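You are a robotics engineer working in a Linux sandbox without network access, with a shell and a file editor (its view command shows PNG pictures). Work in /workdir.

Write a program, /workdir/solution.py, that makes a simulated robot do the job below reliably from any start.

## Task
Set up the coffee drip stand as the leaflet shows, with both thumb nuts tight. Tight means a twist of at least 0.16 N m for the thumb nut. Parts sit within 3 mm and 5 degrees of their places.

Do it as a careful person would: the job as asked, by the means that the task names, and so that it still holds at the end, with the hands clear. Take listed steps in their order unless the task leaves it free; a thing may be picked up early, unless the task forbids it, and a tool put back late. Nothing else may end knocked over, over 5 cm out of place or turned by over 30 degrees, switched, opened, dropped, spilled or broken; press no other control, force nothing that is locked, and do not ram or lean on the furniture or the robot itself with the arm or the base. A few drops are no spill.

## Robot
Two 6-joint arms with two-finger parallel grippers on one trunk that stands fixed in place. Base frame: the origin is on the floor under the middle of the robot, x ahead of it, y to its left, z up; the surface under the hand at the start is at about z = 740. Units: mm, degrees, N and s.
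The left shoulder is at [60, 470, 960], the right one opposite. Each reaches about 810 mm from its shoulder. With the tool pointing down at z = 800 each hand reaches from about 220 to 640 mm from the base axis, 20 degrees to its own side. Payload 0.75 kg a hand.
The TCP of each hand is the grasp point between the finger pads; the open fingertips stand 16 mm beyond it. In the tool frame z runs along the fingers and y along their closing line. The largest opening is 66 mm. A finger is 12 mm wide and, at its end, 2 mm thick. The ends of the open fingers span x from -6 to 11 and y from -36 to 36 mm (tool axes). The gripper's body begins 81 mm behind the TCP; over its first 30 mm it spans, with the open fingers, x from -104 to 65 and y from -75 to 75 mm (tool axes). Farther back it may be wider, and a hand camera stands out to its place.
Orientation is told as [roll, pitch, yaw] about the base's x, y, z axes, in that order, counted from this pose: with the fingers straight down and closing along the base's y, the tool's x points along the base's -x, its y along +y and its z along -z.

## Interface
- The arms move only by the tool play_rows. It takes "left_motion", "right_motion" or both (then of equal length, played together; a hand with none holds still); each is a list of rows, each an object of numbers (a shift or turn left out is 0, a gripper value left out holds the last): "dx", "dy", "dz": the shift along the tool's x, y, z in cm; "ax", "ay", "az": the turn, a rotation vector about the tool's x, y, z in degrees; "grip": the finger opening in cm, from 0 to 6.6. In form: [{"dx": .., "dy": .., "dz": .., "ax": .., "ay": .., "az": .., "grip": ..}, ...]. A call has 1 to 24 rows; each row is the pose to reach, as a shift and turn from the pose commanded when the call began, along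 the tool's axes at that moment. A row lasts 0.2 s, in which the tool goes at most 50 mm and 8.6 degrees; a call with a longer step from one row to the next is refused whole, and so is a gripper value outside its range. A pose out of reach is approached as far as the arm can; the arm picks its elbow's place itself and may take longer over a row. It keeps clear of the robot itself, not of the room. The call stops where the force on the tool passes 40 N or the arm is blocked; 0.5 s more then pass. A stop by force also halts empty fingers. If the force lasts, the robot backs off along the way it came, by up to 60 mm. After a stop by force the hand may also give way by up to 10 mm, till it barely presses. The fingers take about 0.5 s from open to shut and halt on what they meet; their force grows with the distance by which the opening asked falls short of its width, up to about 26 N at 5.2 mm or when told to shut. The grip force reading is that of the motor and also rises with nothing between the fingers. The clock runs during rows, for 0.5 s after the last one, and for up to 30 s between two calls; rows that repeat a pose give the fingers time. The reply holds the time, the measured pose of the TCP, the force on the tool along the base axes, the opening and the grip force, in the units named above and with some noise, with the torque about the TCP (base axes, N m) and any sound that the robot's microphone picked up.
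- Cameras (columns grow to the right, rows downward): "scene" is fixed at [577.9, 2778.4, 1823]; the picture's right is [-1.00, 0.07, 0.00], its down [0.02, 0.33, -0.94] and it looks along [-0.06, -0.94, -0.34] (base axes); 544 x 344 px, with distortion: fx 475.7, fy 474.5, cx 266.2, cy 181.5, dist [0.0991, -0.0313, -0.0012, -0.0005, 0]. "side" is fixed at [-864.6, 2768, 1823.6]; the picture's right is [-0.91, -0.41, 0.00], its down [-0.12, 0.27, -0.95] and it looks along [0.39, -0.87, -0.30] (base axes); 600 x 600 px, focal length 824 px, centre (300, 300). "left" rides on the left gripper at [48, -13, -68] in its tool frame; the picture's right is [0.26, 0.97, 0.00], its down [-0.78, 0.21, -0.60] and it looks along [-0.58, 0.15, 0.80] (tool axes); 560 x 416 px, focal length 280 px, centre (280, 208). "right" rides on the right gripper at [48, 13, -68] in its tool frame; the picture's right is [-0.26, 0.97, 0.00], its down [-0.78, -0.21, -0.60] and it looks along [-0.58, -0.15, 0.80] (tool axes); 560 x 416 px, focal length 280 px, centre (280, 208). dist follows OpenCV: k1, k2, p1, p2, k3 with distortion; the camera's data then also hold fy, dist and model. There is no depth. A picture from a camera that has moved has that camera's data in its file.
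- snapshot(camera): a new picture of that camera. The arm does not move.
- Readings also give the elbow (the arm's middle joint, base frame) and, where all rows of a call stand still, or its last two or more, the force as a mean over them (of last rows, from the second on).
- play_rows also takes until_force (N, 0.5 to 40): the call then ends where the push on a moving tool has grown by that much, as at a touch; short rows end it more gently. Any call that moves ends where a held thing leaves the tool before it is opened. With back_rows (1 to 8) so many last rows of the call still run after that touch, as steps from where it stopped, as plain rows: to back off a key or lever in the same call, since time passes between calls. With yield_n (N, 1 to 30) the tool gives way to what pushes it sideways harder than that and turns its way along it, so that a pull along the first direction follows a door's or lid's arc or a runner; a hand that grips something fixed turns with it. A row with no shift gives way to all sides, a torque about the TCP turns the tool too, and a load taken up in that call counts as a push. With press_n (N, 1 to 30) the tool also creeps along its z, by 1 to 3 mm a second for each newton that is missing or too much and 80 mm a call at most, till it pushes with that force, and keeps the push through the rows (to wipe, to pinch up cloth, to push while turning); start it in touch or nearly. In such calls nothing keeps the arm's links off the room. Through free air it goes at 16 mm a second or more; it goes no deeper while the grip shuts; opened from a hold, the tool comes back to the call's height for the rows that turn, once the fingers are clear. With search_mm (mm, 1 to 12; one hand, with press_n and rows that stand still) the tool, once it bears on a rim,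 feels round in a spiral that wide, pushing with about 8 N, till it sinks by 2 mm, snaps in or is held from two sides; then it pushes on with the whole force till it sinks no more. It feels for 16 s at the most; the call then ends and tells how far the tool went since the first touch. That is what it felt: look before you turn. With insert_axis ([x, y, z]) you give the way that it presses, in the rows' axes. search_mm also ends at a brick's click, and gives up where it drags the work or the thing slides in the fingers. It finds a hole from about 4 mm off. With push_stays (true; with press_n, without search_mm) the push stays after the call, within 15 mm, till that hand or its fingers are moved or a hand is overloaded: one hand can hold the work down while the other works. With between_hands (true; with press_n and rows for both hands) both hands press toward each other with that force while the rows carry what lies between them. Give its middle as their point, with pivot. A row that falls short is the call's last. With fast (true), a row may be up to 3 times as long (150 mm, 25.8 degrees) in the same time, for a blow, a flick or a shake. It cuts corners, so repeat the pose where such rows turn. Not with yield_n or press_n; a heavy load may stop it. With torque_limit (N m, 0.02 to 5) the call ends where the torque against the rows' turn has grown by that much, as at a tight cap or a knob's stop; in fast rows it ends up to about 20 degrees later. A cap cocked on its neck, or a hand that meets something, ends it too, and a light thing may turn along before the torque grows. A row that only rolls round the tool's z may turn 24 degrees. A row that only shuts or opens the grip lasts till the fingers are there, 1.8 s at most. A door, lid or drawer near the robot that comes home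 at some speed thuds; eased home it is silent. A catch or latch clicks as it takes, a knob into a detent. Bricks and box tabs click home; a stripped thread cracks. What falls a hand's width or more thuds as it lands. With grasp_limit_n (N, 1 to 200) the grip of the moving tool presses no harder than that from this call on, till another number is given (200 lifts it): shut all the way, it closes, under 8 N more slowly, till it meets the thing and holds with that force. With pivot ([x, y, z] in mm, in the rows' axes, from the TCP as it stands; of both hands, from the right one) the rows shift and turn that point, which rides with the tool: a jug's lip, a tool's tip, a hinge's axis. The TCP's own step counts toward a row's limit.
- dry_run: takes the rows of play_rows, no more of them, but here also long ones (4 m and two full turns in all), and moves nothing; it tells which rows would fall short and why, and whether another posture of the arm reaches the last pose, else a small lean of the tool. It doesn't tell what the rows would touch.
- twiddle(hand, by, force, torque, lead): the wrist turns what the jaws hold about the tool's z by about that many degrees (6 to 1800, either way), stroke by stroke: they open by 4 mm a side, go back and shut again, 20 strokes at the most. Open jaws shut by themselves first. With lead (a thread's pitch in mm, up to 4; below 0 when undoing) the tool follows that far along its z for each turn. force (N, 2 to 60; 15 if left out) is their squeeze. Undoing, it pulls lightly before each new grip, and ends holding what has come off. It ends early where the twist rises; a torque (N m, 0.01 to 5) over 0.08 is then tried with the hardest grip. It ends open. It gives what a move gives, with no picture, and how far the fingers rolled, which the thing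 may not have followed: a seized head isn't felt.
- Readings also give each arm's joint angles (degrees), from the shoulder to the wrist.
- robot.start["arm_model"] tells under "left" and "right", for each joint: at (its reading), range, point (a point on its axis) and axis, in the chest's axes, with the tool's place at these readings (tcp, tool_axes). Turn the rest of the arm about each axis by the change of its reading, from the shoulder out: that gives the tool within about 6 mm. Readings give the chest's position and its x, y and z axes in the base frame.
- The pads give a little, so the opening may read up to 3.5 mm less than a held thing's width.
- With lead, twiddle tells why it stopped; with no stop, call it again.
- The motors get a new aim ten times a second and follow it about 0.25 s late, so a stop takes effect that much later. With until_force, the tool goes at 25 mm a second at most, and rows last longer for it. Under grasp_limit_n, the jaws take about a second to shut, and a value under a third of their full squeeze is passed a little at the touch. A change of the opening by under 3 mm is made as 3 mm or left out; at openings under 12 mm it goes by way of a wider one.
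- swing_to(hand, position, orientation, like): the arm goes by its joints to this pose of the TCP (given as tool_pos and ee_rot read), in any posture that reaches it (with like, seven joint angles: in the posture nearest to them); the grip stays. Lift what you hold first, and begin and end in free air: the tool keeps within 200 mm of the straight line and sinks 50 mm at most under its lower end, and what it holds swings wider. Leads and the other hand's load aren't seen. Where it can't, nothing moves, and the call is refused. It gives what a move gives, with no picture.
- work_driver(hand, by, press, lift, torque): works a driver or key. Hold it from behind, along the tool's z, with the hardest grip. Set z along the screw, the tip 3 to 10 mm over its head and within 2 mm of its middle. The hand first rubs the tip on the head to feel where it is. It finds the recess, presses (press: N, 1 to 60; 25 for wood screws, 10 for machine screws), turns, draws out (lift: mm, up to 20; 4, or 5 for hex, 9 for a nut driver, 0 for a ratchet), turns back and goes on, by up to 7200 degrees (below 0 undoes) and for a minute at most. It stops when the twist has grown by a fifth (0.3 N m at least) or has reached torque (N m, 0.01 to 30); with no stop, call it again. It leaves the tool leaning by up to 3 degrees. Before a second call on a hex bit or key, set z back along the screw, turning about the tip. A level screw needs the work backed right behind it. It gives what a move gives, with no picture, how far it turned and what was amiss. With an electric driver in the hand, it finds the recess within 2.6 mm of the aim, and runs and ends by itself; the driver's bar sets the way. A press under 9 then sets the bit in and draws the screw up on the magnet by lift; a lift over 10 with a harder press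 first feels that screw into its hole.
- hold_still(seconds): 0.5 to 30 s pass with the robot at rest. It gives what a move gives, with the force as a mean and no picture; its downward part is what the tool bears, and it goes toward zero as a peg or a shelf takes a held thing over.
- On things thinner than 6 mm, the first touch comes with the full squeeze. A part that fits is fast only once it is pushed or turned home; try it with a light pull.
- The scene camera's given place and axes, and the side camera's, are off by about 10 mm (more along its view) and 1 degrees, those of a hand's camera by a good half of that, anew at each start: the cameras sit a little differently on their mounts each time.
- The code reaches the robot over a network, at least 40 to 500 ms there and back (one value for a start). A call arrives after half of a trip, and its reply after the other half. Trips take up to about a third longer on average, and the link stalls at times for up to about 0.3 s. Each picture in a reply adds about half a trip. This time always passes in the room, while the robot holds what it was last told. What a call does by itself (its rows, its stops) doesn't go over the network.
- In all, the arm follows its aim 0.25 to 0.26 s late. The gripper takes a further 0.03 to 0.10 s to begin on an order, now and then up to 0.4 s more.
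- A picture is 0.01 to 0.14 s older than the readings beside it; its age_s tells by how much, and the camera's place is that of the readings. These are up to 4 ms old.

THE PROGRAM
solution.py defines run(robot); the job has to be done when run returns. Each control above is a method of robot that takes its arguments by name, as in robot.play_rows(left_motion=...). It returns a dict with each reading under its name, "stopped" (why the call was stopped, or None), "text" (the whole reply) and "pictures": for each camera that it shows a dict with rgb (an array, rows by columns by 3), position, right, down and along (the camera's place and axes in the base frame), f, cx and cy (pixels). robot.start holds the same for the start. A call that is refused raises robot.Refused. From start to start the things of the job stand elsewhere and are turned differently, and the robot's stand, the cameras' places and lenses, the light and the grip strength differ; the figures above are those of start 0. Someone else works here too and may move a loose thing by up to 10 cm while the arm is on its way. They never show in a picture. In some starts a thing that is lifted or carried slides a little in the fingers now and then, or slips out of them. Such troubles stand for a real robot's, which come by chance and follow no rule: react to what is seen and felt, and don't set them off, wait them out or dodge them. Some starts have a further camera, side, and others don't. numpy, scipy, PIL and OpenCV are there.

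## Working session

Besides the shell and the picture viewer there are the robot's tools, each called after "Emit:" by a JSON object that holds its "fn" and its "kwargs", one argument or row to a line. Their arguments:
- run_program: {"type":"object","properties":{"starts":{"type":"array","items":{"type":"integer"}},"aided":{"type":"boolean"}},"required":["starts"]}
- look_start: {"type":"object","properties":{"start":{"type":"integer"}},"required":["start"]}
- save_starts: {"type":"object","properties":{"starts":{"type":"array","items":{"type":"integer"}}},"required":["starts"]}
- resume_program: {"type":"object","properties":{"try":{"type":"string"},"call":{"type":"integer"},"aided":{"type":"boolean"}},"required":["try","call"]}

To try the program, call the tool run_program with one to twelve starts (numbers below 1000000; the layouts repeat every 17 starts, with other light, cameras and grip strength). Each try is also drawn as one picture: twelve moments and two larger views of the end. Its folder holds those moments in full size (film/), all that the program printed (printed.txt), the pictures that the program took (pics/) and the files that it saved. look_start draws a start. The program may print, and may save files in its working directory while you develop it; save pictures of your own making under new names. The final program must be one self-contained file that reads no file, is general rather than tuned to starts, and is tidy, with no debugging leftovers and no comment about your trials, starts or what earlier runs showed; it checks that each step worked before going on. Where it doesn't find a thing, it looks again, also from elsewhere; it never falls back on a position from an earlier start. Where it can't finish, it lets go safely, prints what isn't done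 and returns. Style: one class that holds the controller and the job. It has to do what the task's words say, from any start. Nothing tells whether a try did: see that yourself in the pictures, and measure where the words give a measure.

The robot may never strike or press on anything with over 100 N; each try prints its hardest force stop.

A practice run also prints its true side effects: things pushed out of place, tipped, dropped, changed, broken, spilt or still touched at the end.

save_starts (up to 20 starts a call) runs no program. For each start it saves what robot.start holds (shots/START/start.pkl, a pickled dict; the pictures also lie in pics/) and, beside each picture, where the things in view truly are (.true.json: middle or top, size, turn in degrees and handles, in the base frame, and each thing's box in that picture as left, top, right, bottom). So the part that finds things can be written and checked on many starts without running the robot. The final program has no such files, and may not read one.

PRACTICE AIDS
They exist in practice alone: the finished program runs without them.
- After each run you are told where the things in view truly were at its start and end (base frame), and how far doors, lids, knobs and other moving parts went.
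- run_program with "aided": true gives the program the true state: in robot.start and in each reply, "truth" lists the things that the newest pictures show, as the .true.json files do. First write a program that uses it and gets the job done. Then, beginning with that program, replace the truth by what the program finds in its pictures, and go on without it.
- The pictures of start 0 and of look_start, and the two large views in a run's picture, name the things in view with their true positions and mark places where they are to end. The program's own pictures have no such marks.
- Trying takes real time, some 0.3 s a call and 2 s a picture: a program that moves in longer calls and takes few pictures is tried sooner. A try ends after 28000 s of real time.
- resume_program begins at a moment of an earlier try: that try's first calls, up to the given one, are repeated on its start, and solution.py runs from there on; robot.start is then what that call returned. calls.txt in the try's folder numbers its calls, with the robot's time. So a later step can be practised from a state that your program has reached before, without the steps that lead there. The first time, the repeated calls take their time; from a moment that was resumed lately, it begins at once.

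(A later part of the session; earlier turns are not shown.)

```bash
cd /workdir && cat src/a_geometry.py src/b_shapes.py src/c_pictures.py
```

```text
"""Sets up the coffee drip stand with two arms, guided by the hand cameras.

The parts' shapes are matched to the edges in the pictures. One Kalman filter keeps the poses of all
parts together with the errors of both arms. Grips are planned against that map, and every step is
checked by sight and by the arm's readings. Lengths are in mm, angles in radians.
"""
from types import SimpleNamespace as Record

import cv2
import numpy as np
from scipy.optimize import linear_sum_assignment
from scipy.spatial.transform import Rotation

DEG = np.pi / 180
X, Y, Z = range(3)
UP = np.array([0., 0., 1.])


# ---------------------------------------------------------------- rigid motions

def norm(v):
    return np.linalg.norm(v, axis=-1)


def unit(v):
    return v / (norm(v)[..., None] + 1e-12)


def ramp(value, low, high):
    return np.clip((value - low) / (high - low), 0, 1)


def turn(axis, angle):
    """Rotation matrices about a coordinate axis."""
    R = np.zeros(np.shape(angle) + (3, 3))
    i, j = (axis + 1) % 3, (axis + 2) % 3
    R[..., axis, axis] = 1
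    R[..., i, i] = R[..., j, j] = np.cos(angle)
    R[..., j, i] = np.sin(angle)
    R[..., i, j] = -np.sin(angle)
    return R


def pose(p=(0, 0, 0), R=np.eye(3)):
    T = np.zeros(np.broadcast_shapes(np.shape(p)[:-1], np.shape(R)[:-2]) + (4, 4))
    T[..., :3, :3], T[..., :3, 3], T[..., 3, 3] = R, p, 1
    return T


def spin(angle):
    return pose(R=turn(Z, angle))


def inv(T):
    R = np.swapaxes(T[..., :3, :3], -1, -2)
    return pose(-(R @ T[..., :3, 3:])[..., 0], R)


def carry(T, points):
    return points @ np.swapaxes(T[..., :3, :3], -1, -2) + (T[:3, 3] if T.ndim == 2 else T[..., None, :3, 3])


def shifted(T, shift):
    return pose(T[..., :3, 3] + shift, T[..., :3, :3])


def nudge(T, twist):
    """Shifts a pose and turns it about its own origin, both along the outer axes."""
    return pose(T[:3, 3] + twist[..., :3], Rotation.from_rotvec(twist[..., 3:]).as_matrix() @ T[:3, :3])


def delta(A, B):
    """The twist that nudges B to A."""
    return np.r_[A[:3, 3] - B[:3, 3], Rotation.from_matrix(A[:3, :3] @ B[:3, :3].T).as_rotvec()]


def lever(offset):
    """Maps a twist to the same motion told about a point that lies offset farther."""
    A = np.eye(6)
    A[:3, 3:] = np.cross(np.eye(3), offset).T
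    return A


def axes_of(T):
    return np.kron(np.eye(2), T[:3, :3])


def spread(shift, angle):
    """Standard deviations of a twist, from mm and degrees."""
    return np.r_[np.ones(3) * shift, np.ones(3) * angle * DEG]


def tilt_of(T):
    return np.arccos(np.clip(T[..., 2, 2], -1, 1))


def levelled(T):
    """The pose set upright by the shortest turn."""
    return nudge(T, np.r_[0, 0, 0, unit(np.cross(T[:3, Z], UP)) * tilt_of(T)])


# ---------------------------------------------------------------- the arms

UPPER_ARM, FOREARM, HAND = np.array([59.55, 0, 300]), 300., 199.8
DOWN = np.diag([-1., 1, -1])
JOINT_LOW = np.array([-170, -100, 21, -150, 12, -165]) * DEG
JOINT_HIGH = np.array([170, 67, 170, 150, 122, 165]) * DEG


def shoulder(side):
    return np.array([60, 470 * side, 960.])


def chain(side, q):
    """Tool pose, joint axes and points on them. side is +1 for the left arm and -1 for the right."""
    q = np.moveaxis(q, -1, 0)
    R1 = turn(Z, -side * q[0])
    R2 = R1 @ turn(Y, q[1])
    R3 = R2 @ turn(Y, q[2])
    R4 = R3 @ turn(Z, -side * q[3])
    R5 = R4 @ turn(Y, q[4])
    elbow = shoulder(side) + R2 @ UPPER_ARM
    wrist = elbow + FOREARM * R3[..., Z]
    tool = pose(wrist + HAND * R5[..., Z], R5 @ turn(Z, -side * q[5]))
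    axes = [-side * R1[..., Z], R1[..., Y], R1[..., Y], -side * R3[..., Z], R4[..., Y], -side * R5[..., Z]]
    points = np.broadcast_arrays(shoulder(side), shoulder(side), elbow, wrist, wrist, wrist)
    return tool, np.stack(axes, -2), np.stack(points, -2)


def forward(side, q):
    return chain(side, q)[0]


def jacobian(side, q):
    tool, axes, points = chain(side, q)
    return np.c_[np.cross(axes, tool[:3, 3] - points), axes].T


def backward(side, T):
    """Joint angles with the elbow up. A pose out of reach gives a straight arm pointing to it."""
    x, y, z = np.moveaxis(T[..., :3, 3] - HAND * T[..., :3, Z] - shoulder(side), -1, 0)
    upper, crank = norm(UPPER_ARM), np.arctan2(UPPER_ARM[X], UPPER_ARM[Z])
    bend = np.arccos(np.clip((x * x + y * y + z * z - upper ** 2 - FOREARM ** 2) / (2 * upper * FOREARM), -1, 1))
    heading = np.arctan2(y, x)
    lean = np.arctan2(np.hypot(x, y), z) - np.arctan2(FOREARM * np.sin(bend), upper + FOREARM * np.cos(bend)) - crank
    M = turn(Y, -lean - bend - crank) @ turn(Z, -heading) @ T[..., :3, :3]
    return np.stack([-side * heading, lean, bend + crank, -side * np.arctan2(M[..., 1, 2], M[..., 0, 2]),
                     tilt_of(M), -side * np.arctan2(M[..., 2, 1], -M[..., 2, 0])], -1)


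def sagging(side, q):
    """Rough torque of the arm's own weight on each joint, N m."""
    tool, axes, points = chain(side, q)
    elbow, wrist = points[..., 2, :], points[..., 3, :]
    masses = [((shoulder(side) + elbow) / 2, .8, 2), ((elbow + wrist) / 2, .8, 3), (wrist + 90 * tool[..., :3, Z], .9, 6)]
    return sum((np.cross(at[..., None, :] - points, -.00981 * kg * UP) * axes).sum(-1) * (np.arange(6) < joints)
               for at, kg, joints in masses)


def read_tool(reply, name):
    return pose(reply[name + '_tool_pos'], Rotation.from_euler('xyz', reply[name + '_ee_rot'], True).as_matrix() @ DOWN)


def read_joints(reply, name, side):
    """The joint readings, sharpened with the finer reading of the tool's place."""
    q = np.delete(reply[name + '_joint angles'], 2) * DEG
    noise = spread(.1, .04)
    J = jacobian(side, q) / noise[:, None]
    miss = delta(read_tool(reply, name), forward(side, q)) / noise
    return q + np.linalg.solve(J.T @ J + np.eye(6) / (.05 * DEG) ** 2, J.T @ miss)


# ---------------------------------------------------------------- shapes

GROUND, WOOD, BLACK, STEEL, TEAL, DEEP, BRASS, RED, GREY, BROWN, SHADE, SLOT, SHINY, BORE, SLATE, SOOT = range(16)
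# Each stuff's brightness, red over green and green over blue, and then how much these vary.
COLOURS, SHADINGS = np.hsplit(np.array([
    [.84, .05, .12, .14, .02, .04], [.67, .18, .28, .13, .05, .07], [.26, .06, .12, .10, .05, .07],
    [.56, .04, .07, .27, .04, .05], [.44, -.10, .18, .12, .08, .05], [.17, -.70, .03, .08, .30, .05],
    [.60, .24, .70, .22, .07, .30], [.43, .75, .40, .12, .20, .25], [.53, .05, .13, .12, .03, .05],
    [.31, .38, .52, .07, .07, .12], [.35, .25, .45, .10, .05, .12], [.18, .10, .20, .09, .20, .30],
    [.72, .06, .14, .20, .03, .05], [.36, .08, .10, .11, .04, .05], [.35, .05, .09, .07, .05, .07],
    [.18, .12, .21, .09, .07, .14]]), 2)
# The upright faces of a box are darker than its top.
FLANKS = np.array([{WOOD: SHADE, SLATE: SOOT}.get(stuff, stuff) for stuff in range(len(COLOURS))])


def block(x, y, low, high, stuff=SLATE, at=(0, 0)):
    return [(at[0] - x, at[0] + x, at[1] - y, at[1] + y, low, high, stuff)]


def walls(x, y, thick, low, high, stuff, at=(0, 0)):
    half = thick / 2
    return [b for s in (-1, 1) for b in block(half, y, low, high, stuff, (at[0] + s * (x - half), at[1]))
            + block(x - thick, half, low, high, stuff, (at[0], at[1] + s * (y - half)))]


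def make_shape(blocks=(), lathes=(), holes=()):
    """A body made of boxes and of profiles (radius, height, stuff) turned about upright axes."""
    blocks = np.array(blocks, float).reshape(-1, 7)
    cones = np.array([(x, y, *a[:2], *b) for x, y, line in lathes for a, b in zip(line, line[1:])], float).reshape(-1, 7)
    points, tangents = [], []
    for box in blocks:
        for k in range(3):
            i, j = (k + 1) % 3, (k + 2) % 3
            count = int((box[2 * k + 1] - box[2 * k]) / 3)
            for u in box[2 * i:2 * i + 2]:
                for v in box[2 * j:2 * j + 2]:
                    edge = np.empty((count, 3))
                    edge[:, k] = np.linspace(*box[2 * k:2 * k + 2], 2 * count + 1)[1::2]
                    edge[:, i], edge[:, j] = u, v
                    points.append(edge)
                    tangents.append(np.tile(np.eye(3)[k], (count, 1)))
    for x, y, line in lathes:
        for r, z, *_ in line:
            if r > 0:
                ring = turn(Z, np.linspace(0, 2 * np.pi, int(max(16, 2.5 * r)), endpoint=False))
                points.append([x, y, z] + r * ring[..., X])
                tangents.append(ring[..., Y])
    points = np.concatenate(points)
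    low, high = points.min(0), points.max(0)
    middle = (low + high) / 2
    return Record(blocks=blocks, cones=cones, holes=holes, points=points, tangents=np.concatenate(tangents),
                  low=low, high=high, middle=middle, radius=norm(points - middle).max() + 1)


def turned(*line):
    return make_shape(lathes=[(0, 0, line)])


CUP_Y, POST_Y = 52.1, 130.2
BRIDGE_HOLES = [(0, 0, 6)] + [(0, s * y, r) for s in (-1, 1) for y, r in ((CUP_Y, 20.6), (POST_Y, 3.7))]
SHAPES = dict(
    base=make_shape(block(59.2, 149.2, 0, 18, WOOD) + walls(49.5, 102.7, 3.45, 18, 23, SLATE)
                    + walls(12.9, 12.9, 4.3, 18, 41.2, SLATE, (0, -POST_Y)) + walls(12.9, 12.9, 4.3, 18, 41.2, SLATE, (0, POST_Y))),
    pan=make_shape(block(42.3, 95.5, 0, 4) + walls(44.9, 98.1, 2.6, 0, 17.6, SLATE)),
    grid=make_shape(block(40.7, 93.8, 12.8, 14.2, STEEL) + block(15.3, 2.4, 14.2, 35.6, GREY)
                    + [b for k in range(1, 8) for x in (-19, 19) for y in (-12 * k, 12 * k)
                       for b in block(14.6, 1.8, 14.2, 14.25, SLOT, (x, y))],
                    [(0, y, [(28.8, 14.2), (28.8, 17, SHINY), (26.2, 17, SHINY), (26.2, 14.2, SHINY)]) for y in (-CUP_Y, CUP_Y)]),
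    beaker=turned((0, 0), (23.1, 0, TEAL), (28.8, 75, TEAL), (26, 75, TEAL), (20, 4, DEEP), (0, 4, DEEP)),
    post=make_shape(block(7.6, 7.6, 0, 130), [(0, 0, [(2.9, 130), (2.9, 153.7, STEEL), (0, 153.7, STEEL)])]),
    holder=make_shape(walls(13.4, 13.4, 4.6, 0, 19.6, GREY)),
    bridge=make_shape(block(29, 148.2, .2, 11.8, WOOD), holes=BRIDGE_HOLES,
                      lathes=[(x, y, [(r, .2), (r, 11.8, SHADE if r > 10 else SLOT)]) for x, y, r in BRIDGE_HOLES]),
    nut=turned((3.35, 0), (7.3, 0, BRASS), (7.3, 5.8, BRASS), (13.65, 5.8, BRASS), (13.65, 14.9, BRASS), (3.35, 14.9, BRASS), (3.35, 0, SLOT)),
    cup=turned((0, 0), (18.8, 0, SHINY), (18.8, 15.9, SHINY), (28, 15.9, SHINY), (28, 57.9, SHINY), (26, 57.9, SHINY),
               (26, 18.5, BORE), (0, 18.5, STEEL)),
    disc=turned((0, 0), (24, 0, STEEL), (24, 2.2, STEEL), (3, 2.2, STEEL), (3, 22.7, STEEL), (6.9, 22.7, RED),
                (6.9, 37.5, RED), (0, 37.5, RED)),
    lid=turned((0, 0), (24, 0, BLACK), (24, 6, BLACK), (29.1, 6, BLACK), (29.1, 7.4, BLACK), (22.2, 11.3, BLACK),
               (9, 11.3, BLACK), (9, 24, WOOD), (7.4, 25.7, WOOD), (0, 25.7, WOOD)),
    brush=turned((0, 0), (5, 0, BRASS), (5, 30.8, BRASS), (8.9, 30.8, BROWN), (8.9, 74.5, BROWN), (6.1, 77.9, BROWN), (0, 77.9, BROWN)),
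    stand=turned((11.9, 0), (11.9, 21, GREY), (6.2, 21, GREY), (6.2, 0, GREY)))


def outline(shape, eye):
    """Points and tangents of all edges, with the silhouettes of the turned parts as seen from eye."""
    points, tangents = [shape.points], [shape.tangents]
    for x, y, r0, z0, r1, z1, _ in shape.cones:
        count = int(abs(z1 - z0) / 2)
        if count:
            radius = r0 + (r1 - r0) * (eye[Z] - z0) / (z1 - z0)
            half = np.arccos(np.clip(radius / (np.hypot(eye[X] - x, eye[Y] - y) + 1e-9), -1, 1))
            for out in turn(Z, np.arctan2(eye[Y] - y, eye[X] - x) + np.array([-half, half]))[..., X]:
                a, b = [x, y, z0] + r0 * out, [x, y, z1] + r1 * out
                points.append(np.linspace(a, b, 2 * count + 1)[1::2])
                tangents.append(np.tile(unit(b - a), (count, 1)))
    return np.concatenate(points), np.concatenate(tangents)


def cast(shape, eye, rays):
    """How far each ray goes before it meets the shape, and the stuff that it meets."""
    ranges, stuffs, tops = [], [], shape.blocks[:, 6].astype(int)
    dx, dy, dz = rays.T[:, :, None]
    with np.errstate(all='ignore'):
        near, far = -np.inf, np.inf
        for k, d in enumerate((dx, dy, dz)):
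            a, b = (shape.blocks[:, 2 * k] - eye[k]) / d, (shape.blocks[:, 2 * k + 1] - eye[k]) / d
            near, far = np.maximum(near, np.minimum(a, b)), np.minimum(far, np.maximum(a, b))
        hit = (near < far) & (near > 0)
        for x, y, r in shape.holes:
            hit &= np.hypot(eye[X] + near * dx - x, eye[Y] + near * dy - y) > r
        ranges.append(np.where(hit, near, np.inf))
        stuffs.append(np.where(near == b, tops, FLANKS[tops]))
        x, y, r0, z0, r1, z1, stuff = shape.cones.T
        flat, x, y = z0 == z1, eye[X] - x, eye[Y] - y
        slope = (r1 - r0) / np.where(flat, 1, z1 - z0)
        r = r0 + slope * (eye[Z] - z0)
        a, b = dx * dx + dy * dy - (slope * dz) ** 2, x * dx + y * dy - r * slope * dz
        root = np.sqrt(b * b - a * (x * x + y * y - r * r))
        for sign in (-1, 1):
            t = np.where(flat, (z0 - eye[Z]) / dz, (sign * root - b) / a)
            z, out = eye[Z] + t * dz, np.hypot(x + t * dx, y + t * dy)
            hit = np.where(flat, (out - r0) * (out - r1) <= 0, (z - z0) * (z - z1) <= 0) & (t > 0)
            ranges.append(np.where(hit, t, np.inf))
            stuffs.append(np.broadcast_to(stuff.astype(int), hit.shape))
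    ranges = np.concatenate(ranges, 1)
    return ranges.min(1), np.concatenate(stuffs, 1)[np.arange(len(rays)), ranges.argmin(1)]


def trace(bodies, eye, rays):
    """Range, stuff and number of the body that each ray meets first. bodies are pairs of shape and pose."""
    far, stuff, who = np.full(len(rays), np.inf), np.full(len(rays), GROUND), np.full(len(rays), -1)
    for k, (shape, T) in enumerate(bodies):
        middle = carry(T, shape.middle) - eye
        i = np.flatnonzero(middle @ middle - (rays @ middle) ** 2 < shape.radius ** 2)
        if len(i):
            t, met = cast(shape, carry(inv(T), eye), rays[i] @ T[:3, :3])
            first = t < far[i]
            far[i[first]], stuff[i[first]], who[i[first]] = t[first], met[first], k
    return far, stuff, who


def distance(shape, points):
    """Distance of points in the shape's own frame from it; below zero inside its boxes."""
    gap = np.full(len(points), np.inf)
    for box in shape.blocks[shape.blocks[:, 6] != SLOT]:
        out = np.maximum(box[0:6:2] - points, points - box[1:6:2])
        gap = np.minimum(gap, norm(np.maximum(out, 0)) + np.minimum(out.max(1), 0))
    for x, y, r0, z0, r1, z1, _ in shape.cones:
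        r, z = np.hypot(points[:, X] - x, points[:, Y] - y) - r0, points[:, Z] - z0
        along = np.clip((r * (r1 - r0) + z * (z1 - z0)) / ((r1 - r0) ** 2 + (z1 - z0) ** 2), 0, 1)
        gap = np.minimum(gap, np.hypot(r - along * (r1 - r0), z - along * (z1 - z0)))
    return gap


# ---------------------------------------------------------------- pictures

DRAWS = np.r_[np.zeros((1, 6)), 1.2 * np.random.default_rng(0).standard_normal((2500, 6))]


def develop(rgb):
    """A picture balanced on its bright ground: sharp, and as brightness and two hues both sharp and soft."""
    image = cv2.GaussianBlur(np.float32(rgb), (0, 0), .6)
    pixels = image[::4, ::4].reshape(-1, 3)
    bright = pixels[pixels.sum(1) >= np.percentile(pixels.sum(1), 75)]
    image *= np.float32([.96, .93, .86] / np.maximum(np.median(bright, 0), 1))
    tones = np.dstack([image.mean(2), -np.diff(np.log(image + .05))])
    return Record(image=image, tones=tones, soft=cv2.GaussianBlur(tones, (0, 0), 1.3), free=np.ones_like(image[..., 0]))


def halved(view):
    """The view at half the size, for things so near that their shapes' small faults would show."""
    small = {name: cv2.resize(getattr(view, name), None, fx=.5, fy=.5, interpolation=cv2.INTER_AREA) for name in ('image', 'tones', 'free')}
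    lens = Record(focal=view.lens.focal / 2, centre=view.lens.centre / 2 - .25)
    return Record(lens=lens, soft=cv2.GaussianBlur(small['tones'], (0, 0), 1.3), **small)


def project(lens, camera, points):
    """Pixels and depths of points."""
    seen = carry(inv(camera), points)
    return lens.focal * seen[..., :2] / np.maximum(seen[..., 2:], 1) + lens.centre, seen[..., 2]


def rays_of(lens, camera, pixels):
    return unit(np.c_[(pixels - lens.centre) / lens.focal, np.ones(len(pixels))]) @ camera[:3, :3].T


def sample(image, pixels, border=cv2.BORDER_REPLICATE):
    pixels = np.float32(pixels)
    return cv2.remap(image, pixels[..., 0], pixels[..., 1], cv2.INTER_LINEAR, borderMode=border)


def uncovered(view, pixels):
    return sample(view.free, pixels.reshape(-1, *pixels.shape[-2:]), cv2.BORDER_CONSTANT).reshape(pixels.shape[:-1]) > .99


def showing(view, camera, T, edges):
    return uncovered(view, project(view.lens, camera, carry(T, edges.points))[0])


def contrast(stuffs):
    """Which change of tone tells two stuffs apart, and how clearly."""
    expected = COLOURS[stuffs[:, 1]] - COLOURS[stuffs[:, 0]]
    telling = expected / (SHADINGS[stuffs] ** 2).sum(1)
    return telling, (telling * expected).sum(1)


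def agreement(steps, stuffs):
    """How far steps in tone go the way that is expected between two stuffs; 1 for the full step."""
    telling, clearness = contrast(stuffs)
    return ((steps * telling).sum(-1) + 8 * np.abs(steps[..., 0]) / (1 + clearness ** 2)) / (1 + clearness)


def edge_offsets(view, pixels, normals, stuffs, reach):
    """Seeks along each normal for the step between two stuffs. Gives its offset and its strength."""
    steps = np.arange(-np.ceil(reach) - 2, np.ceil(reach) + 2.1, .5)
    line = pixels + normals * steps[:, None, None]
    image, tones = sample(view.image, line), sample(view.tones, line)
    slope = norm(image[3:] - image[:-3]) / 1.5
    gate = ramp(agreement(tones[5:] - tones[:-5], stuffs), .04, .25)
    steps, before, peak, after = steps[1:-4, None] + .75, slope[:-2], slope[1:-1], slope[2:]
    merit = ((peak >= before) & (peak > after)) * gate * np.minimum(peak, .25) * np.exp(-.85 * (steps / reach) ** 2)
    best = merit.argmax(0), np.arange(len(pixels))
    before, peak, after = before[best], peak[best], after[best]
    offsets = steps[best[0], 0] + np.clip(.25 * (before - after) / np.minimum(before - 2 * peak + after, -1e-6), -.5, .5)
    return offsets, (merit[best] > 0) * gate[best] * ramp(peak, .015, .12)


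def visible_edges(view, camera, bodies, k):
    """The edge points of body k that show in a view, with their normals in the picture and the stuffs beside them."""
    shape, T = bodies[k]
    eye = camera[:3, 3]
    points, tangents = outline(shape, carry(inv(T), eye))
    spots = carry(T, points)
    pixels, depth = project(view.lens, camera, spots)
    keep = (depth > 15) & uncovered(view, pixels)
    if keep.sum() < 6:
        return Record(points=[])
    points, spots, pixels = points[keep], spots[keep], pixels[keep]
    along = project(view.lens, camera, spots + tangents[keep] @ T[:3, :3].T)[0] - pixels
    normals = unit(along)[:, ::-1] * [1, -1]
    rays = rays_of(view.lens, camera, np.concatenate([pixels + step * normals for step in (-1, 1, 0, -3, 3)]))
    far, stuffs, who = (a.reshape(5, -1) for a in trace(bodies, eye, rays))
    narrow_crease = (FLANKS[stuffs[0]] == FLANKS[stuffs[1]]) & (stuffs[:2] != stuffs[3:]).any(0)
    keep = (stuffs[0] != stuffs[1]) & ~narrow_crease & (who[:2] == k).any(0) & (far[2] > norm(spots - eye) - 1.5)
    stuffs = stuffs[:2, keep].T
    return Record(points=points[keep], normals=normals[keep], stuffs=stuffs, outward=((who[0] == k) * 1. - (who[1] == k))[keep],
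                  weights=np.minimum(1, .8 * norm(along[keep])) * ramp(contrast(stuffs)[1], -.8, 3.5))


def edge_slopes(lens, camera, T, edges):
    """How the edges move in the picture with a twist of their body, and with a likely swelling of its outline."""
    spots = carry(T, edges.points)
    pixels, depth = project(lens, camera, spots)
    depth = np.maximum(depth, 15)
    pull = np.c_[edges.normals * lens.focal, ((lens.centre - pixels) * edges.normals).sum(1)] / depth[:, None] @ camera[:3, :3].T
    return np.c_[pull, np.cross(spots - T[:3, 3], pull), edges.outward * np.hypot(.2, .25 * lens.focal / depth)]


def measure_edges(view, camera, T, edges, reach):
    """Offsets of the edges in the picture, their weights and their slopes."""
    pixels = project(view.lens, camera, carry(T, edges.points))[0]
    offsets, weights = edge_offsets(view, pixels, edges.normals, edges.stuffs, reach)
    return offsets, weights * edges.weights * uncovered(view, pixels), edge_slopes(view.lens, camera, T, edges)


def weigh(slopes, weights, offsets):
    """Information and evidence on a twist whatever the swelling, and the swelling's slopes for a given twist."""
    H, g = slopes.T @ (slopes * weights[:, None]), slopes.T @ (weights * offsets)
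    share = np.r_[H[6, :6], g[6]] / (H[6, 6] + 1)
    return H[:6, :6] - np.outer(H[6, :6], share[:6]), g[:6] - H[6, :6] * share[6], share


def edge_support(view, camera, poses, edges):
    """How well the picture bears the edges out, for many poses of their body at once."""
    take = slice(None, None, 1 + len(edges.points) // 150)
    pixels = project(view.lens, camera, carry(poses, edges.points[take]))[0]
    step = sample(view.soft, pixels + 1.5 * edges.normals[take]) - sample(view.soft, pixels - 1.5 * edges.normals[take])
    rarity = 1 / (.1 + ((edges.normals[take] @ edges.normals[take].T) ** 2).mean(1))
    support = np.clip(agreement(step, edges.stuffs[take]), -.3, .5) * uncovered(view, pixels)
    return support @ (edges.weights[take] * rarity) * take.step


def robust(errors, scale):
    return 1 / (1 + (errors / scale) ** 2) ** 2


def root_of(cov):
    values, vectors = np.linalg.eigh(cov)
    return vectors * np.sqrt(np.maximum(values, 0))


def align(looks, bodies, k, cov):
    """Fits body k to its edges. looks are pairs of view and camera pose; cov tells how far off the body may be."""
    seen = [(view, camera, visible_edges(view, camera, bodies, k)) for view, camera in looks]
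    seen = [look for look in seen if len(look[2].points) > 5]
    return fit_edges(seen, bodies[k][1], cov) if seen else Record(pose=bodies[k][1], count=0, quality=0)


def fit_edges(seen, start, cov):
    """A random search that narrows down, then robust least squares. The quality is the share of edges found."""
    twist, root = np.zeros(6), root_of(cov)

    def measure(reach):
        return [np.concatenate(part) for part in
                zip(*(measure_edges(view, camera, nudge(start, twist), edges, reach) for view, camera, edges in seen))]

    doubt, guesses, scale = np.percentile(norm(measure(1)[2][:, :6] @ root), 80), np.zeros((1, 6)), 1.
    while doubt * scale > 1.5:
        draws = DRAWS[:max(30, int(min(300 * doubt, len(DRAWS)) / len(guesses)))]
        guesses = (guesses[:, None] + scale * draws).reshape(-1, 6)
        support = sum(edge_support(view, camera, nudge(start, guesses @ root.T), edges) for view, camera, edges in seen)
        guesses = guesses[np.argsort(.008 * support.max() * (guesses ** 2).sum(1) - support)[:20]]
        twist, scale = root @ guesses[0], .45 * scale
    swelling = 0
    for reach in (3.5, 2.5, 1.5, 1.5):
        offsets, weights, slopes = measure(reach)
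        offsets += slopes[:, :6] @ twist
        for scale in (reach, reach / 2, max(reach / 4, .5)):
            information, evidence, share = weigh(slopes, weights * robust(offsets - slopes @ np.r_[twist, swelling], scale), offsets)
            twist = np.linalg.solve(np.eye(6) + cov @ information, cov @ evidence)
            swelling = share[6] - share[:6] @ twist
    expected = np.concatenate([edges.weights * showing(view, camera, nudge(start, twist), edges) for view, camera, edges in seen])
    found = np.minimum(3 * weights, expected) * robust(offsets - slopes @ np.r_[twist, swelling], 1.3)
    facing = (np.concatenate([edges.normals for *_, edges in seen]) @ turn(Z, np.arange(6) * 30 * DEG)[:, :2, X].T) ** 4
    overall = found.sum() / (expected.sum() + 3)
    return Record(pose=nudge(start, twist), information=information, evidence=evidence, count=expected.sum(),
                  quality=(overall + ((found @ facing + overall) / (expected @ facing + 1)).min()) / 2)


# ---------------------------------------------------------------- the gripper

OPEN, TIP = 66., 16.


def finger_section(back):
    """Extent of a finger at some distance behind its tip: x from and to, y from and to beyond half the opening."""
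    flare = np.maximum(back - 42, 0)
    return -2.2 - .364 * back, 7.6 + .201 * back, .101 * back, 2.1 + .439 * back + 1.4 * np.minimum(flare, 12)


def finger_edges(width):
    """Straight edges of both fingers as the hand camera sees them, as points and tangents."""
    back = np.linspace(2, 40, 26)
    (_, x1, _, y1), (x0, _, y0, _) = finger_section(back), finger_section(1.5 * back)
    lines = [np.c_[x1, y1, TIP - back][::-1], np.c_[np.linspace(6, -.7, 8), np.zeros(8), np.full(8, TIP)],
             np.c_[x0, y0, TIP - 1.5 * back]]
    points = np.concatenate(lines) + [0, width / 2, 0]
    tangents = np.concatenate([np.tile(unit(line[-1] - line[0]), (len(line), 1)) for line in lines])
    return np.r_[points, points * [1, -1, 1]], np.r_[tangents, tangents * [-1, 1, -1]]


def fit_mount(views, mount):
    """Corrects the camera's place on the hand by the outlines of the fingers. Gives it with the fit's quality."""
    seen = []
    for view in views:
        points, tangents = finger_edges(view.width)
        along = project(view.lens, mount, points + tangents)[0] - project(view.lens, mount, points)[0]
        seen.append((view, mount, Record(points=points, normals=unit(along)[:, ::-1] * [1, -1], weights=np.ones(len(points)),
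                                         outward=0, stuffs=np.tile([GROUND, BLACK], (len(points), 1)))))
    fit = max((fit_edges(seen, pose(shift), np.diag(spread(6, .35) ** 2)) for shift in 6 * DRAWS[:5, :3]), key=lambda fit: fit.quality)
    return inv(fit.pose) @ mount, fit.quality


def finger_free(lens, mount, width):
    """Where the picture is not covered by the fingers."""
    free = np.zeros(lens.size, np.uint8)
    free[3:-3, 3:-3] = 1
    outer, inner = np.array([0, 40, 50, 56, 66]), np.array([90, 0])
    (_, x1, _, y1), (x0, _, y0, _) = finger_section(outer), finger_section(inner)
    rim = np.r_[np.c_[x1, y1 + [0, 0, 2, 6, 30], TIP - outer], [[-10, 80, -70]], np.c_[x0, y0, TIP - inner], [[7.6, 0, TIP]]]
    for s in (-1, 1):
        corners = np.int32(project(lens, mount, (rim + [0, width / 2, 0]) * [1, s, 1])[0].round())
        cv2.fillPoly(free, [corners], 0)
    return np.float32(cv2.erode(free, np.ones((7, 7), np.uint8)))


def cover_balls(view, camera, centres, radii):
    """Takes what some balls hide out of a view."""
    for pixel, depth, radius in zip(*project(view.lens, camera, centres), radii):
        if depth > radius + 10 and norm(pixel) < 2000:
            cv2.circle(view.free, tuple(map(int, pixel)), int(view.lens.focal * (1.1 * radius + 1.5) / depth + 2), 0, -1)
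```

```bash
cd /workdir && cat src/d_finding.py src/e_consts.py src/f_class.py
```

```text
# ---------------------------------------------------------------- finding parts by colour

BOARD_Z, COUNTER_Z = 748., 740.
BOARD = np.array([[-190, -430], [130, 430]])
CELL = 2.

# For each kind: its tell-tale colour, the heights at which that shows, and half its extent from above.
LOOKS = dict(base=('warm', [18], (59, 149)), bridge=('warm', [18], (29, 148)), pan=('dark', [9], (45, 98)),
             beaker=('teal', [65], 26), post=('dark', [40, 80, 120], 8), lid=('dark', [9], 28),
             brush=('brown', [45, 70], 9), disc=('red', [33], 8), grid=('steel', [14], (41, 94)),
             nut=('warm', [12], 13), cup=('steel', [35, 55], 26))


def colour_cue(view, name):
    """How much each pixel looks like a named colour, from 0 to 1."""
    light, redness, yellowness = np.moveaxis(view.soft, -1, 0)
    warmth = redness + yellowness / 2
    if name == 'steel':
        grain = cv2.blur(np.abs(view.tones[..., 0] - light), (7, 7))
        return np.maximum(ramp(light, .75, .55), ramp(grain, .015, .035)) * ramp(warmth, .25, .19)
    return dict(warm=ramp(warmth, .15, .23) * ramp(light, .15, .3), teal=ramp(redness, -.02, -.22), red=ramp(redness, .4, .55),
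                dark=ramp(light, .58, .44) * ramp(np.abs(redness), .27, .18), brown=ramp(warmth, .32, .5) * ramp(light, .55, .45))[name]


def mosaic(views, cues, weights, region, height):
    """The mean of the cues over all views, laid onto a level plane."""
    size = tuple(np.int32((region[1] - region[0]) / CELL))
    total = 0
    for view, cue, weight in zip(views, cues, weights):
        K = np.c_[np.eye(3, 2) * view.lens.focal, [*view.lens.centre, 1]]
        H = K @ inv(view.camera)[:3] @ [[CELL, 0, region[0][X]], [0, CELL, region[0][Y]], [0, 0, height], [0, 0, 1]]
        steep = -rays_of(view.lens, view.camera, np.indices(cue.shape[::-1]).T.reshape(-1, 2))[:, Z].reshape(cue.shape)
        weight = np.float32(weight * ramp(steep, .4, 1) ** 2)
        total = total + cv2.warpPerspective(np.dstack([cue * weight, weight]), H, size, flags=cv2.WARP_INVERSE_MAP | cv2.INTER_LINEAR)
    return total[..., 0] / (total[..., 1] + .05)


def unexplained(view, bodies):
    """Where a view shows neither the fingers nor any of these bodies."""
    covered = np.zeros(view.free.shape, np.uint8)
    for shape, T in bodies:
        pixels, depth = project(view.lens, view.camera, carry(T, shape.points))
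        if depth.min() > 15:
            cv2.fillConvexPoly(covered, cv2.convexHull(np.int32(pixels)), 1)
    return view.free * (1 - cv2.dilate(covered, np.ones((5, 5), np.uint8)))


def colour_seeds(kind, views, bodies, region, count, base=None):
    """The likeliest places for a kind of part, leaving out the leaflet behind the base: score, point and turn."""
    name, heights, extent = LOOKS[kind]
    cues, weights = [colour_cue(view, name) for view in views], [unexplained(view, bodies) for view in views]
    plan = np.mean([mosaic(views, cues, weights, region, BOARD_Z + height) for height in heights], 0)
    reach = int((norm(np.ravel(extent)) + 12) / CELL)
    cells = CELL * (np.indices((2 * reach + 1,) * 2).T - reach)
    yaws, scores = np.arange(-90, 90, 5 if np.ndim(extent) else 180) * DEG, []
    for yaw in yaws:
        beyond = (np.abs(cells @ turn(Z, yaw)[:2, :2]) - extent).max(2) if np.ndim(extent) else norm(cells) - extent
        inside, around = beyond < 0, (beyond > 3) & (beyond < 12)
        scores.append(cv2.filter2D(plan, -1, inside / inside.sum() - .8 * around / around.sum(), borderType=cv2.BORDER_CONSTANT))
    best, seeds = np.max(scores, 0), []
    if base is not None:
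        x, y = (region[0] - base + CELL * np.indices(best.shape[::-1]).T).transpose(2, 0, 1)
        best[(x > 158) & (np.abs(y) < x + 130)] = -1
    for _ in range(count):
        row, column = np.unravel_index(best.argmax(), best.shape)
        point = np.r_[region[0] + CELL * np.array([column, row]), BOARD_Z + np.mean(heights)]
        seeds.append((best[row, column], point, yaws[np.argmax([score[row, column] for score in scores])]))
        cv2.circle(best, (int(column), int(row)), int((np.min(extent) + 10) / CELL), -1, -1)
    return seeds


def resting(kind, point, R):
    """The pose of a part that rests on the board, turned by R, with its tell-tale point over the given one."""
    shape = SHAPES[kind]
    T = pose(point - R[:, Z] * np.mean(LOOKS[kind][1]), R)
    return shifted(T, UP * (BOARD_Z - carry(T, shape.points)[:, Z].min()))


# ---------------------------------------------------------------- paths and poses

# What an arm's readings may be wrong by: joint offsets, sag per N m, the hand's seat, and all the rest.
ARM_ERRORS = np.r_[np.full(6, 2.2 * DEG), np.array([0, .1, .2, .5, .5, 0]) * DEG, spread(.7, .3), spread(.8, .15)]
# Each joint's droop per N m, the play that friction gives it, and the scatter of where it comes to rest.
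DROOP, PLAY, SCATTER = np.array([[0, .17, .12, .4, .3, 0], [.11, 1, .45, .13, .17, .14], [.08, .12, .14, .18, .17, .18]]) * DEG
MODEL_ERROR = np.diag(spread(.15, .15) ** 2)
GOOD_FIT, CLEAR_FIT = .4, .62
COUNTS = dict(bridge=1, pan=1, grid=1, lid=2, beaker=2, post=2, brush=1, disc=2, cup=2, nut=2)
HOLDERS = dict(post='holder', brush='stand')
# Where the left hand looks, told from the stand's base, and its heading in degrees; the right hand mirrors it.
SIGHTS = [(-170, 300, 10), (-40, 420, -20), (110, 340, 15), (100, 170, -15), (-30, 180, 10)]
WORKTOP = np.array([[-240, -520], [290, 520]])
TILTS = dict(beaker=(17,), lid=(17,), disc=(17,), cup=(17,), nut=(20, 55, 90), brush=())


def eased(rows):
    """Shares of a way, a row each, that start and end gently."""
    s = np.linspace(0, 1, int(rows) + 2)[1:, None]
    return s * s * (3 - 2 * s)


def joint_path(side, stops):
    fine = np.concatenate([np.linspace(a, b, 20, endpoint=False) for a, b in zip(stops, stops[1:])] + [stops[-1:]])
    rows = np.maximum(norm(np.diff(forward(side, fine)[:, :3, 3], axis=0)) / 28, norm(np.diff(fine, axis=0)) / (7 * DEG))
    rows = np.r_[0, np.cumsum(rows + 1e-9)]
    return np.stack([np.interp(eased(rows[-1])[:, 0] * rows[-1], rows, joint) for joint in fine.T], 1)


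def hand_pose(point, heading=0., lean=0.):
    """The tool pointing down, leant so that the fingers point along heading, with the camera on the near side."""
    return pose(point, turn(Z, heading) @ turn(Y, -lean) @ DOWN)


def viewing_pose(mount, point, distance, heading, lean):
    """A tool pose from which the point shows above the fingertips in the picture."""
    return hand_pose(point, heading, lean) @ pose(-carry(mount, np.multiply.outer(distance, unit(np.array([0, -.42, 1])))))


def strain(q):
    """How awkward a posture is: 0 when easy, infinite beyond the joints' ranges."""
    straight, flat, twisted = 45 * DEG - q[..., 2], 35 * DEG - q[..., 4], np.abs(q[..., 5]) - 100 * DEG
    cost = sum((np.maximum(excess, 0) / (15 * DEG)) ** 2 for excess in (straight, flat, twisted / 3, np.abs(q[..., 3]) - 60 * DEG))
    return np.where(((q > JOINT_LOW) & (q < JOINT_HIGH)).all(-1), cost, np.inf)


# ---------------------------------------------------------------- room for the arms

# The board with its two rails, the counter and the walls, all told from the stand's base.
FIXTURES = make_shape(block(160, 430, -8, 0, at=(-30, 0)) + block(45, 4, 0, 8, at=(-142, -75)) + block(45, 4, 0, 8, at=(-142, 75))
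                      + block(300, 900, -108, -8, at=(85, 0)) + block(600, 50, -108, 700, at=(-200, -650))
                      + block(50, 900, -108, 700, at=(435, 0)))
# The leaflet leans back somewhere in this space behind the base.
LEAFLET, LEAFLET_PLACE = make_shape(block(60, 300, -60, 320, at=(60, -10))), pose([150, 0, 0], turn(Y, 15 * DEG))


def gripper_balls():
    """The gripper as balls: centre, radius, the room that it should have, and the finger that it is on."""
    balls = []
    for back, across in ((1.2, 4), (5, 3), (10, 3), (17, 3), (26, 3), (38, 3), (53, 2), (72, 2)):
        x0, x1, y0, y1 = finger_section(back)
        r = (y1 - y0) / 2
        balls += [(x, s * (y0 + r), TIP - back, r, 1.5 + back / 6, s)
                  for x in np.linspace(min(x0, -5) + r, max(x1, 8.5) - r, across) for s in (-1, 1)]
    balls += [(48, y, -86, 22, 14, 0) for y in (-13, 13)]
    balls += [(x, y, -104, 24, 14, 0) for x in (-18, 10) for y in (-52, -18, 18, 52)]
    balls += [(x, y, z, 34, 16, 0) for x, z in ((-76, -120), (-48, -132)) for y in (-14, 14)]
    return np.array(balls + [(0, 0, z, 40, 18, 0) for z in (-150, -195)])


GRIPPER = gripper_balls()


def hand_balls(T, width):
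    centres = GRIPPER[:, :3] + np.multiply.outer(np.multiply.outer(width, GRIPPER[:, 5] / 2), [0, 1, 0])
    return carry(T, centres), GRIPPER[:, 3], GRIPPER[:, 4]


def arm_balls(side, T, width, load=None):
    """Centres, radii and wanted room of balls that cover hand, forearm and load at these tool poses."""
    points = chain(side, backward(side, T))[2]
    forearm = points[..., 3:4, :] + np.linspace(.2, 1, 5)[:, None] * (points[..., 2:3, :] - points[..., 3:4, :])
    parts = [hand_balls(T, width), (forearm, np.full(5, 38), np.full(5, 20))]
    if load:
        rim = load.shape.points[::1 + len(load.shape.points) // 60]
        parts.append((carry(T @ load.pose, rim), np.ones(len(rim)), np.full(len(rim), 4)))
    centres, radii, wanted = zip(*parts)
    return np.concatenate(centres, -2), np.concatenate(radii), np.concatenate(wanted)


def gaps(bodies, centres, reach):
    """Distance of points from the nearest body, reckoned only as far as reach."""
    points, gap = centres.reshape(-1, 3), np.broadcast_to(reach, centres.shape[:-1]).astype(float).ravel()
    for shape, T in bodies:
        local = carry(inv(T), points)
        near = np.flatnonzero((np.abs(local - shape.middle) - (shape.high - shape.middle) < gap[:, None]).all(1))
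        if len(near):
            gap[near] = np.minimum(gap[near], distance(shape, local[near]))
    return gap.reshape(centres.shape[:-1])


def ball_gaps(centres, others):
    """Distance of points from the nearest of some balls."""
    squares = (centres ** 2).sum(-1)[..., None] + (others[0] ** 2).sum(-1)[..., None, :] - 2 * centres @ np.swapaxes(others[0], -1, -2)
    return (np.sqrt(np.abs(squares)) - others[1]).min(-1)


def crowding(share):
    """The cost of having only this share of the room that is wanted."""
    return np.where(share > -.2, 6 * np.maximum(1 - share, 0) ** 2, np.inf)


# ---------------------------------------------------------------- grips and seats

def make_grips(turns, depths, *spots):
    """All grips on a kind of part. A spot is a point, a heading, the part's width there and a cost."""
    grips = [Record(pose=hand_pose(point, heading * DEG, lean * DEG) @ pose([-.5, 0, depth - TIP]), width=width,
                    cost=cost + (lean / 40) ** 2 + (max(depths) - depth) / 3)
             for point, heading, width, cost in spots for depth in depths for lean in np.arange(-22.5, 98, 7.5)]
    return Record(spins=spin(np.arange(turns) * 2 * np.pi / turns),
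                  **{name: np.array([getattr(grip, name) for grip in grips]) for name in ('pose', 'width', 'cost')})


GRIPS = dict(
    pan=make_grips(2, (4, 6), *[((43.6, y, 14.5), heading, 2.2, (y / 35) ** 2) for y in (-40, -20, 0, 20, 40) for heading in (90, -90)],
                   *[((0, 96.9, 14.5), heading, 2.2, 2) for heading in (0, 180)]),
    grid=make_grips(2, (6, 10), ((0, 0, 28), 0, 4.4, 0), ((0, 0, 28), 90, 30.4, 4)),
    beaker=make_grips(24, (14,), ((0, 0, 58), 0, 56, 0), ((0, 0, 45), 0, 54, 1)),
    post=make_grips(4, (16,), *[((0, 0, z), 0, 15.4, cost) for z, cost in ((112, .3), (90, 0), (65, .3), (45, 1))]),
    bridge=make_grips(2, (7, 11), *[((0, y, 7), 90, 58.2, (y / 30) ** 2) for y in range(-80, 81, 20)]),
    nut=make_grips(24, (4, 6.5), ((0, 0, 11), 0, 27.6, 0)),
    cup=make_grips(24, (14,), ((0, 0, 44), 0, 55.8, 0), ((0, 0, 34), 0, 55.8, 1)),
    disc=make_grips(24, (4, 7), ((0, 0, 32), 0, 13.7, 0)),
    lid=make_grips(24, (3.5, 6), ((0, 0, 20.5), 0, 18, 0)),
    brush=make_grips(24, (6, 10), ((0, 0, 70), 0, 17.7, 0), ((0, 0, 55), 0, 17.7, .5)))

# The leaflet's steps. For each kind: what it sits on, where along and how high on that, how deep it sinks in,
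# the room that it has there on each side, and from how high it may be let down.
STEPS = dict(pan=('base', [0], 18, 5, 1.2, 0), grid=('pan', [0], 4, 13.6, 1.5, 0),
             beaker=('grid', [-CUP_Y, CUP_Y], 14.2, 2.8, 3, 0), post=('base', [-POST_Y, POST_Y], 18, 23, .8, 0),
             bridge=('post', [0], 130, 24, .8, 0), nut=('post', [0], 148.5, 5.5, .8, 0),
             cup=('bridge', [-CUP_Y, CUP_Y], -4, 16, 1.6, 0), disc=('cup', [0], 18.7, 39, 2, 20),
             lid=('cup', [0], 52, 6, 2, 0), brush=('bridge', [0], -18.3, 30, 1, 10))
# The thread: its pitch, how far a nut runs down it, and the twist at which the turning stops (N m).
PITCH, RUN, TWIST = 1., 6.5, .22


def rise_of(kind):
    """How far a part has to be lifted to come out of any seat or holder."""
    return max(15, STEPS[kind][3] + 10)


def opened(width, room):
    return np.clip(width + 2 * room, 13, OPEN)


def backed(T, way):
    """The tool drawn back along its fingers."""
    return T @ pose(np.multiply.outer(way, -UP))
# ---------------------------------------------------------------- the controller and the job

class DripStand:
    def __init__(self, robot):
        self.robot, self.things, self.cov = robot, [], np.zeros((0, 0))
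        self.base, self.board, self.dice = None, pose([500, 0, BOARD_Z]), np.random.default_rng(0)
        self.setbacks, self.last_seen = 0, None
        self.arms = [self.make_arm('left', 1), self.make_arm('right', -1)]
        self.note(robot.start)
        for arm in self.arms:
            arm.seen_at, arm.aim = arm.q, self.command_for(arm, arm.q)
            arm.doubt[:, 0, 0] += (.2 * DEG + PLAY) ** 2

    def make_arm(self, name, side):
        picture = self.robot.start['pictures'][name]
        mount = pose([47.4, -12.3 * side, -67.8], Rotation.from_euler('ZXZ', [-90 - 14.83 * side, 36.64, 180], True).as_matrix())
        return Record(name=name, side=side, mount=mount, errors=np.zeros(24), states=self.add_states(ARM_ERRORS), load=None,
                      lens=Record(focal=picture['f'], centre=np.array([picture['cx'], picture['cy']]) - .5, size=picture['rgb'].shape[:2]),
                      play=PLAY, doubt=np.eye(2) * ((.05 * DEG + .2 * PLAY) ** 2)[:, None, None])

    def note(self, reply):
        self.reply = reply
        for arm in self.arms:
            arm.q, arm.width = read_joints(reply, arm.name, arm.side), reply[arm.name + '_width']
```

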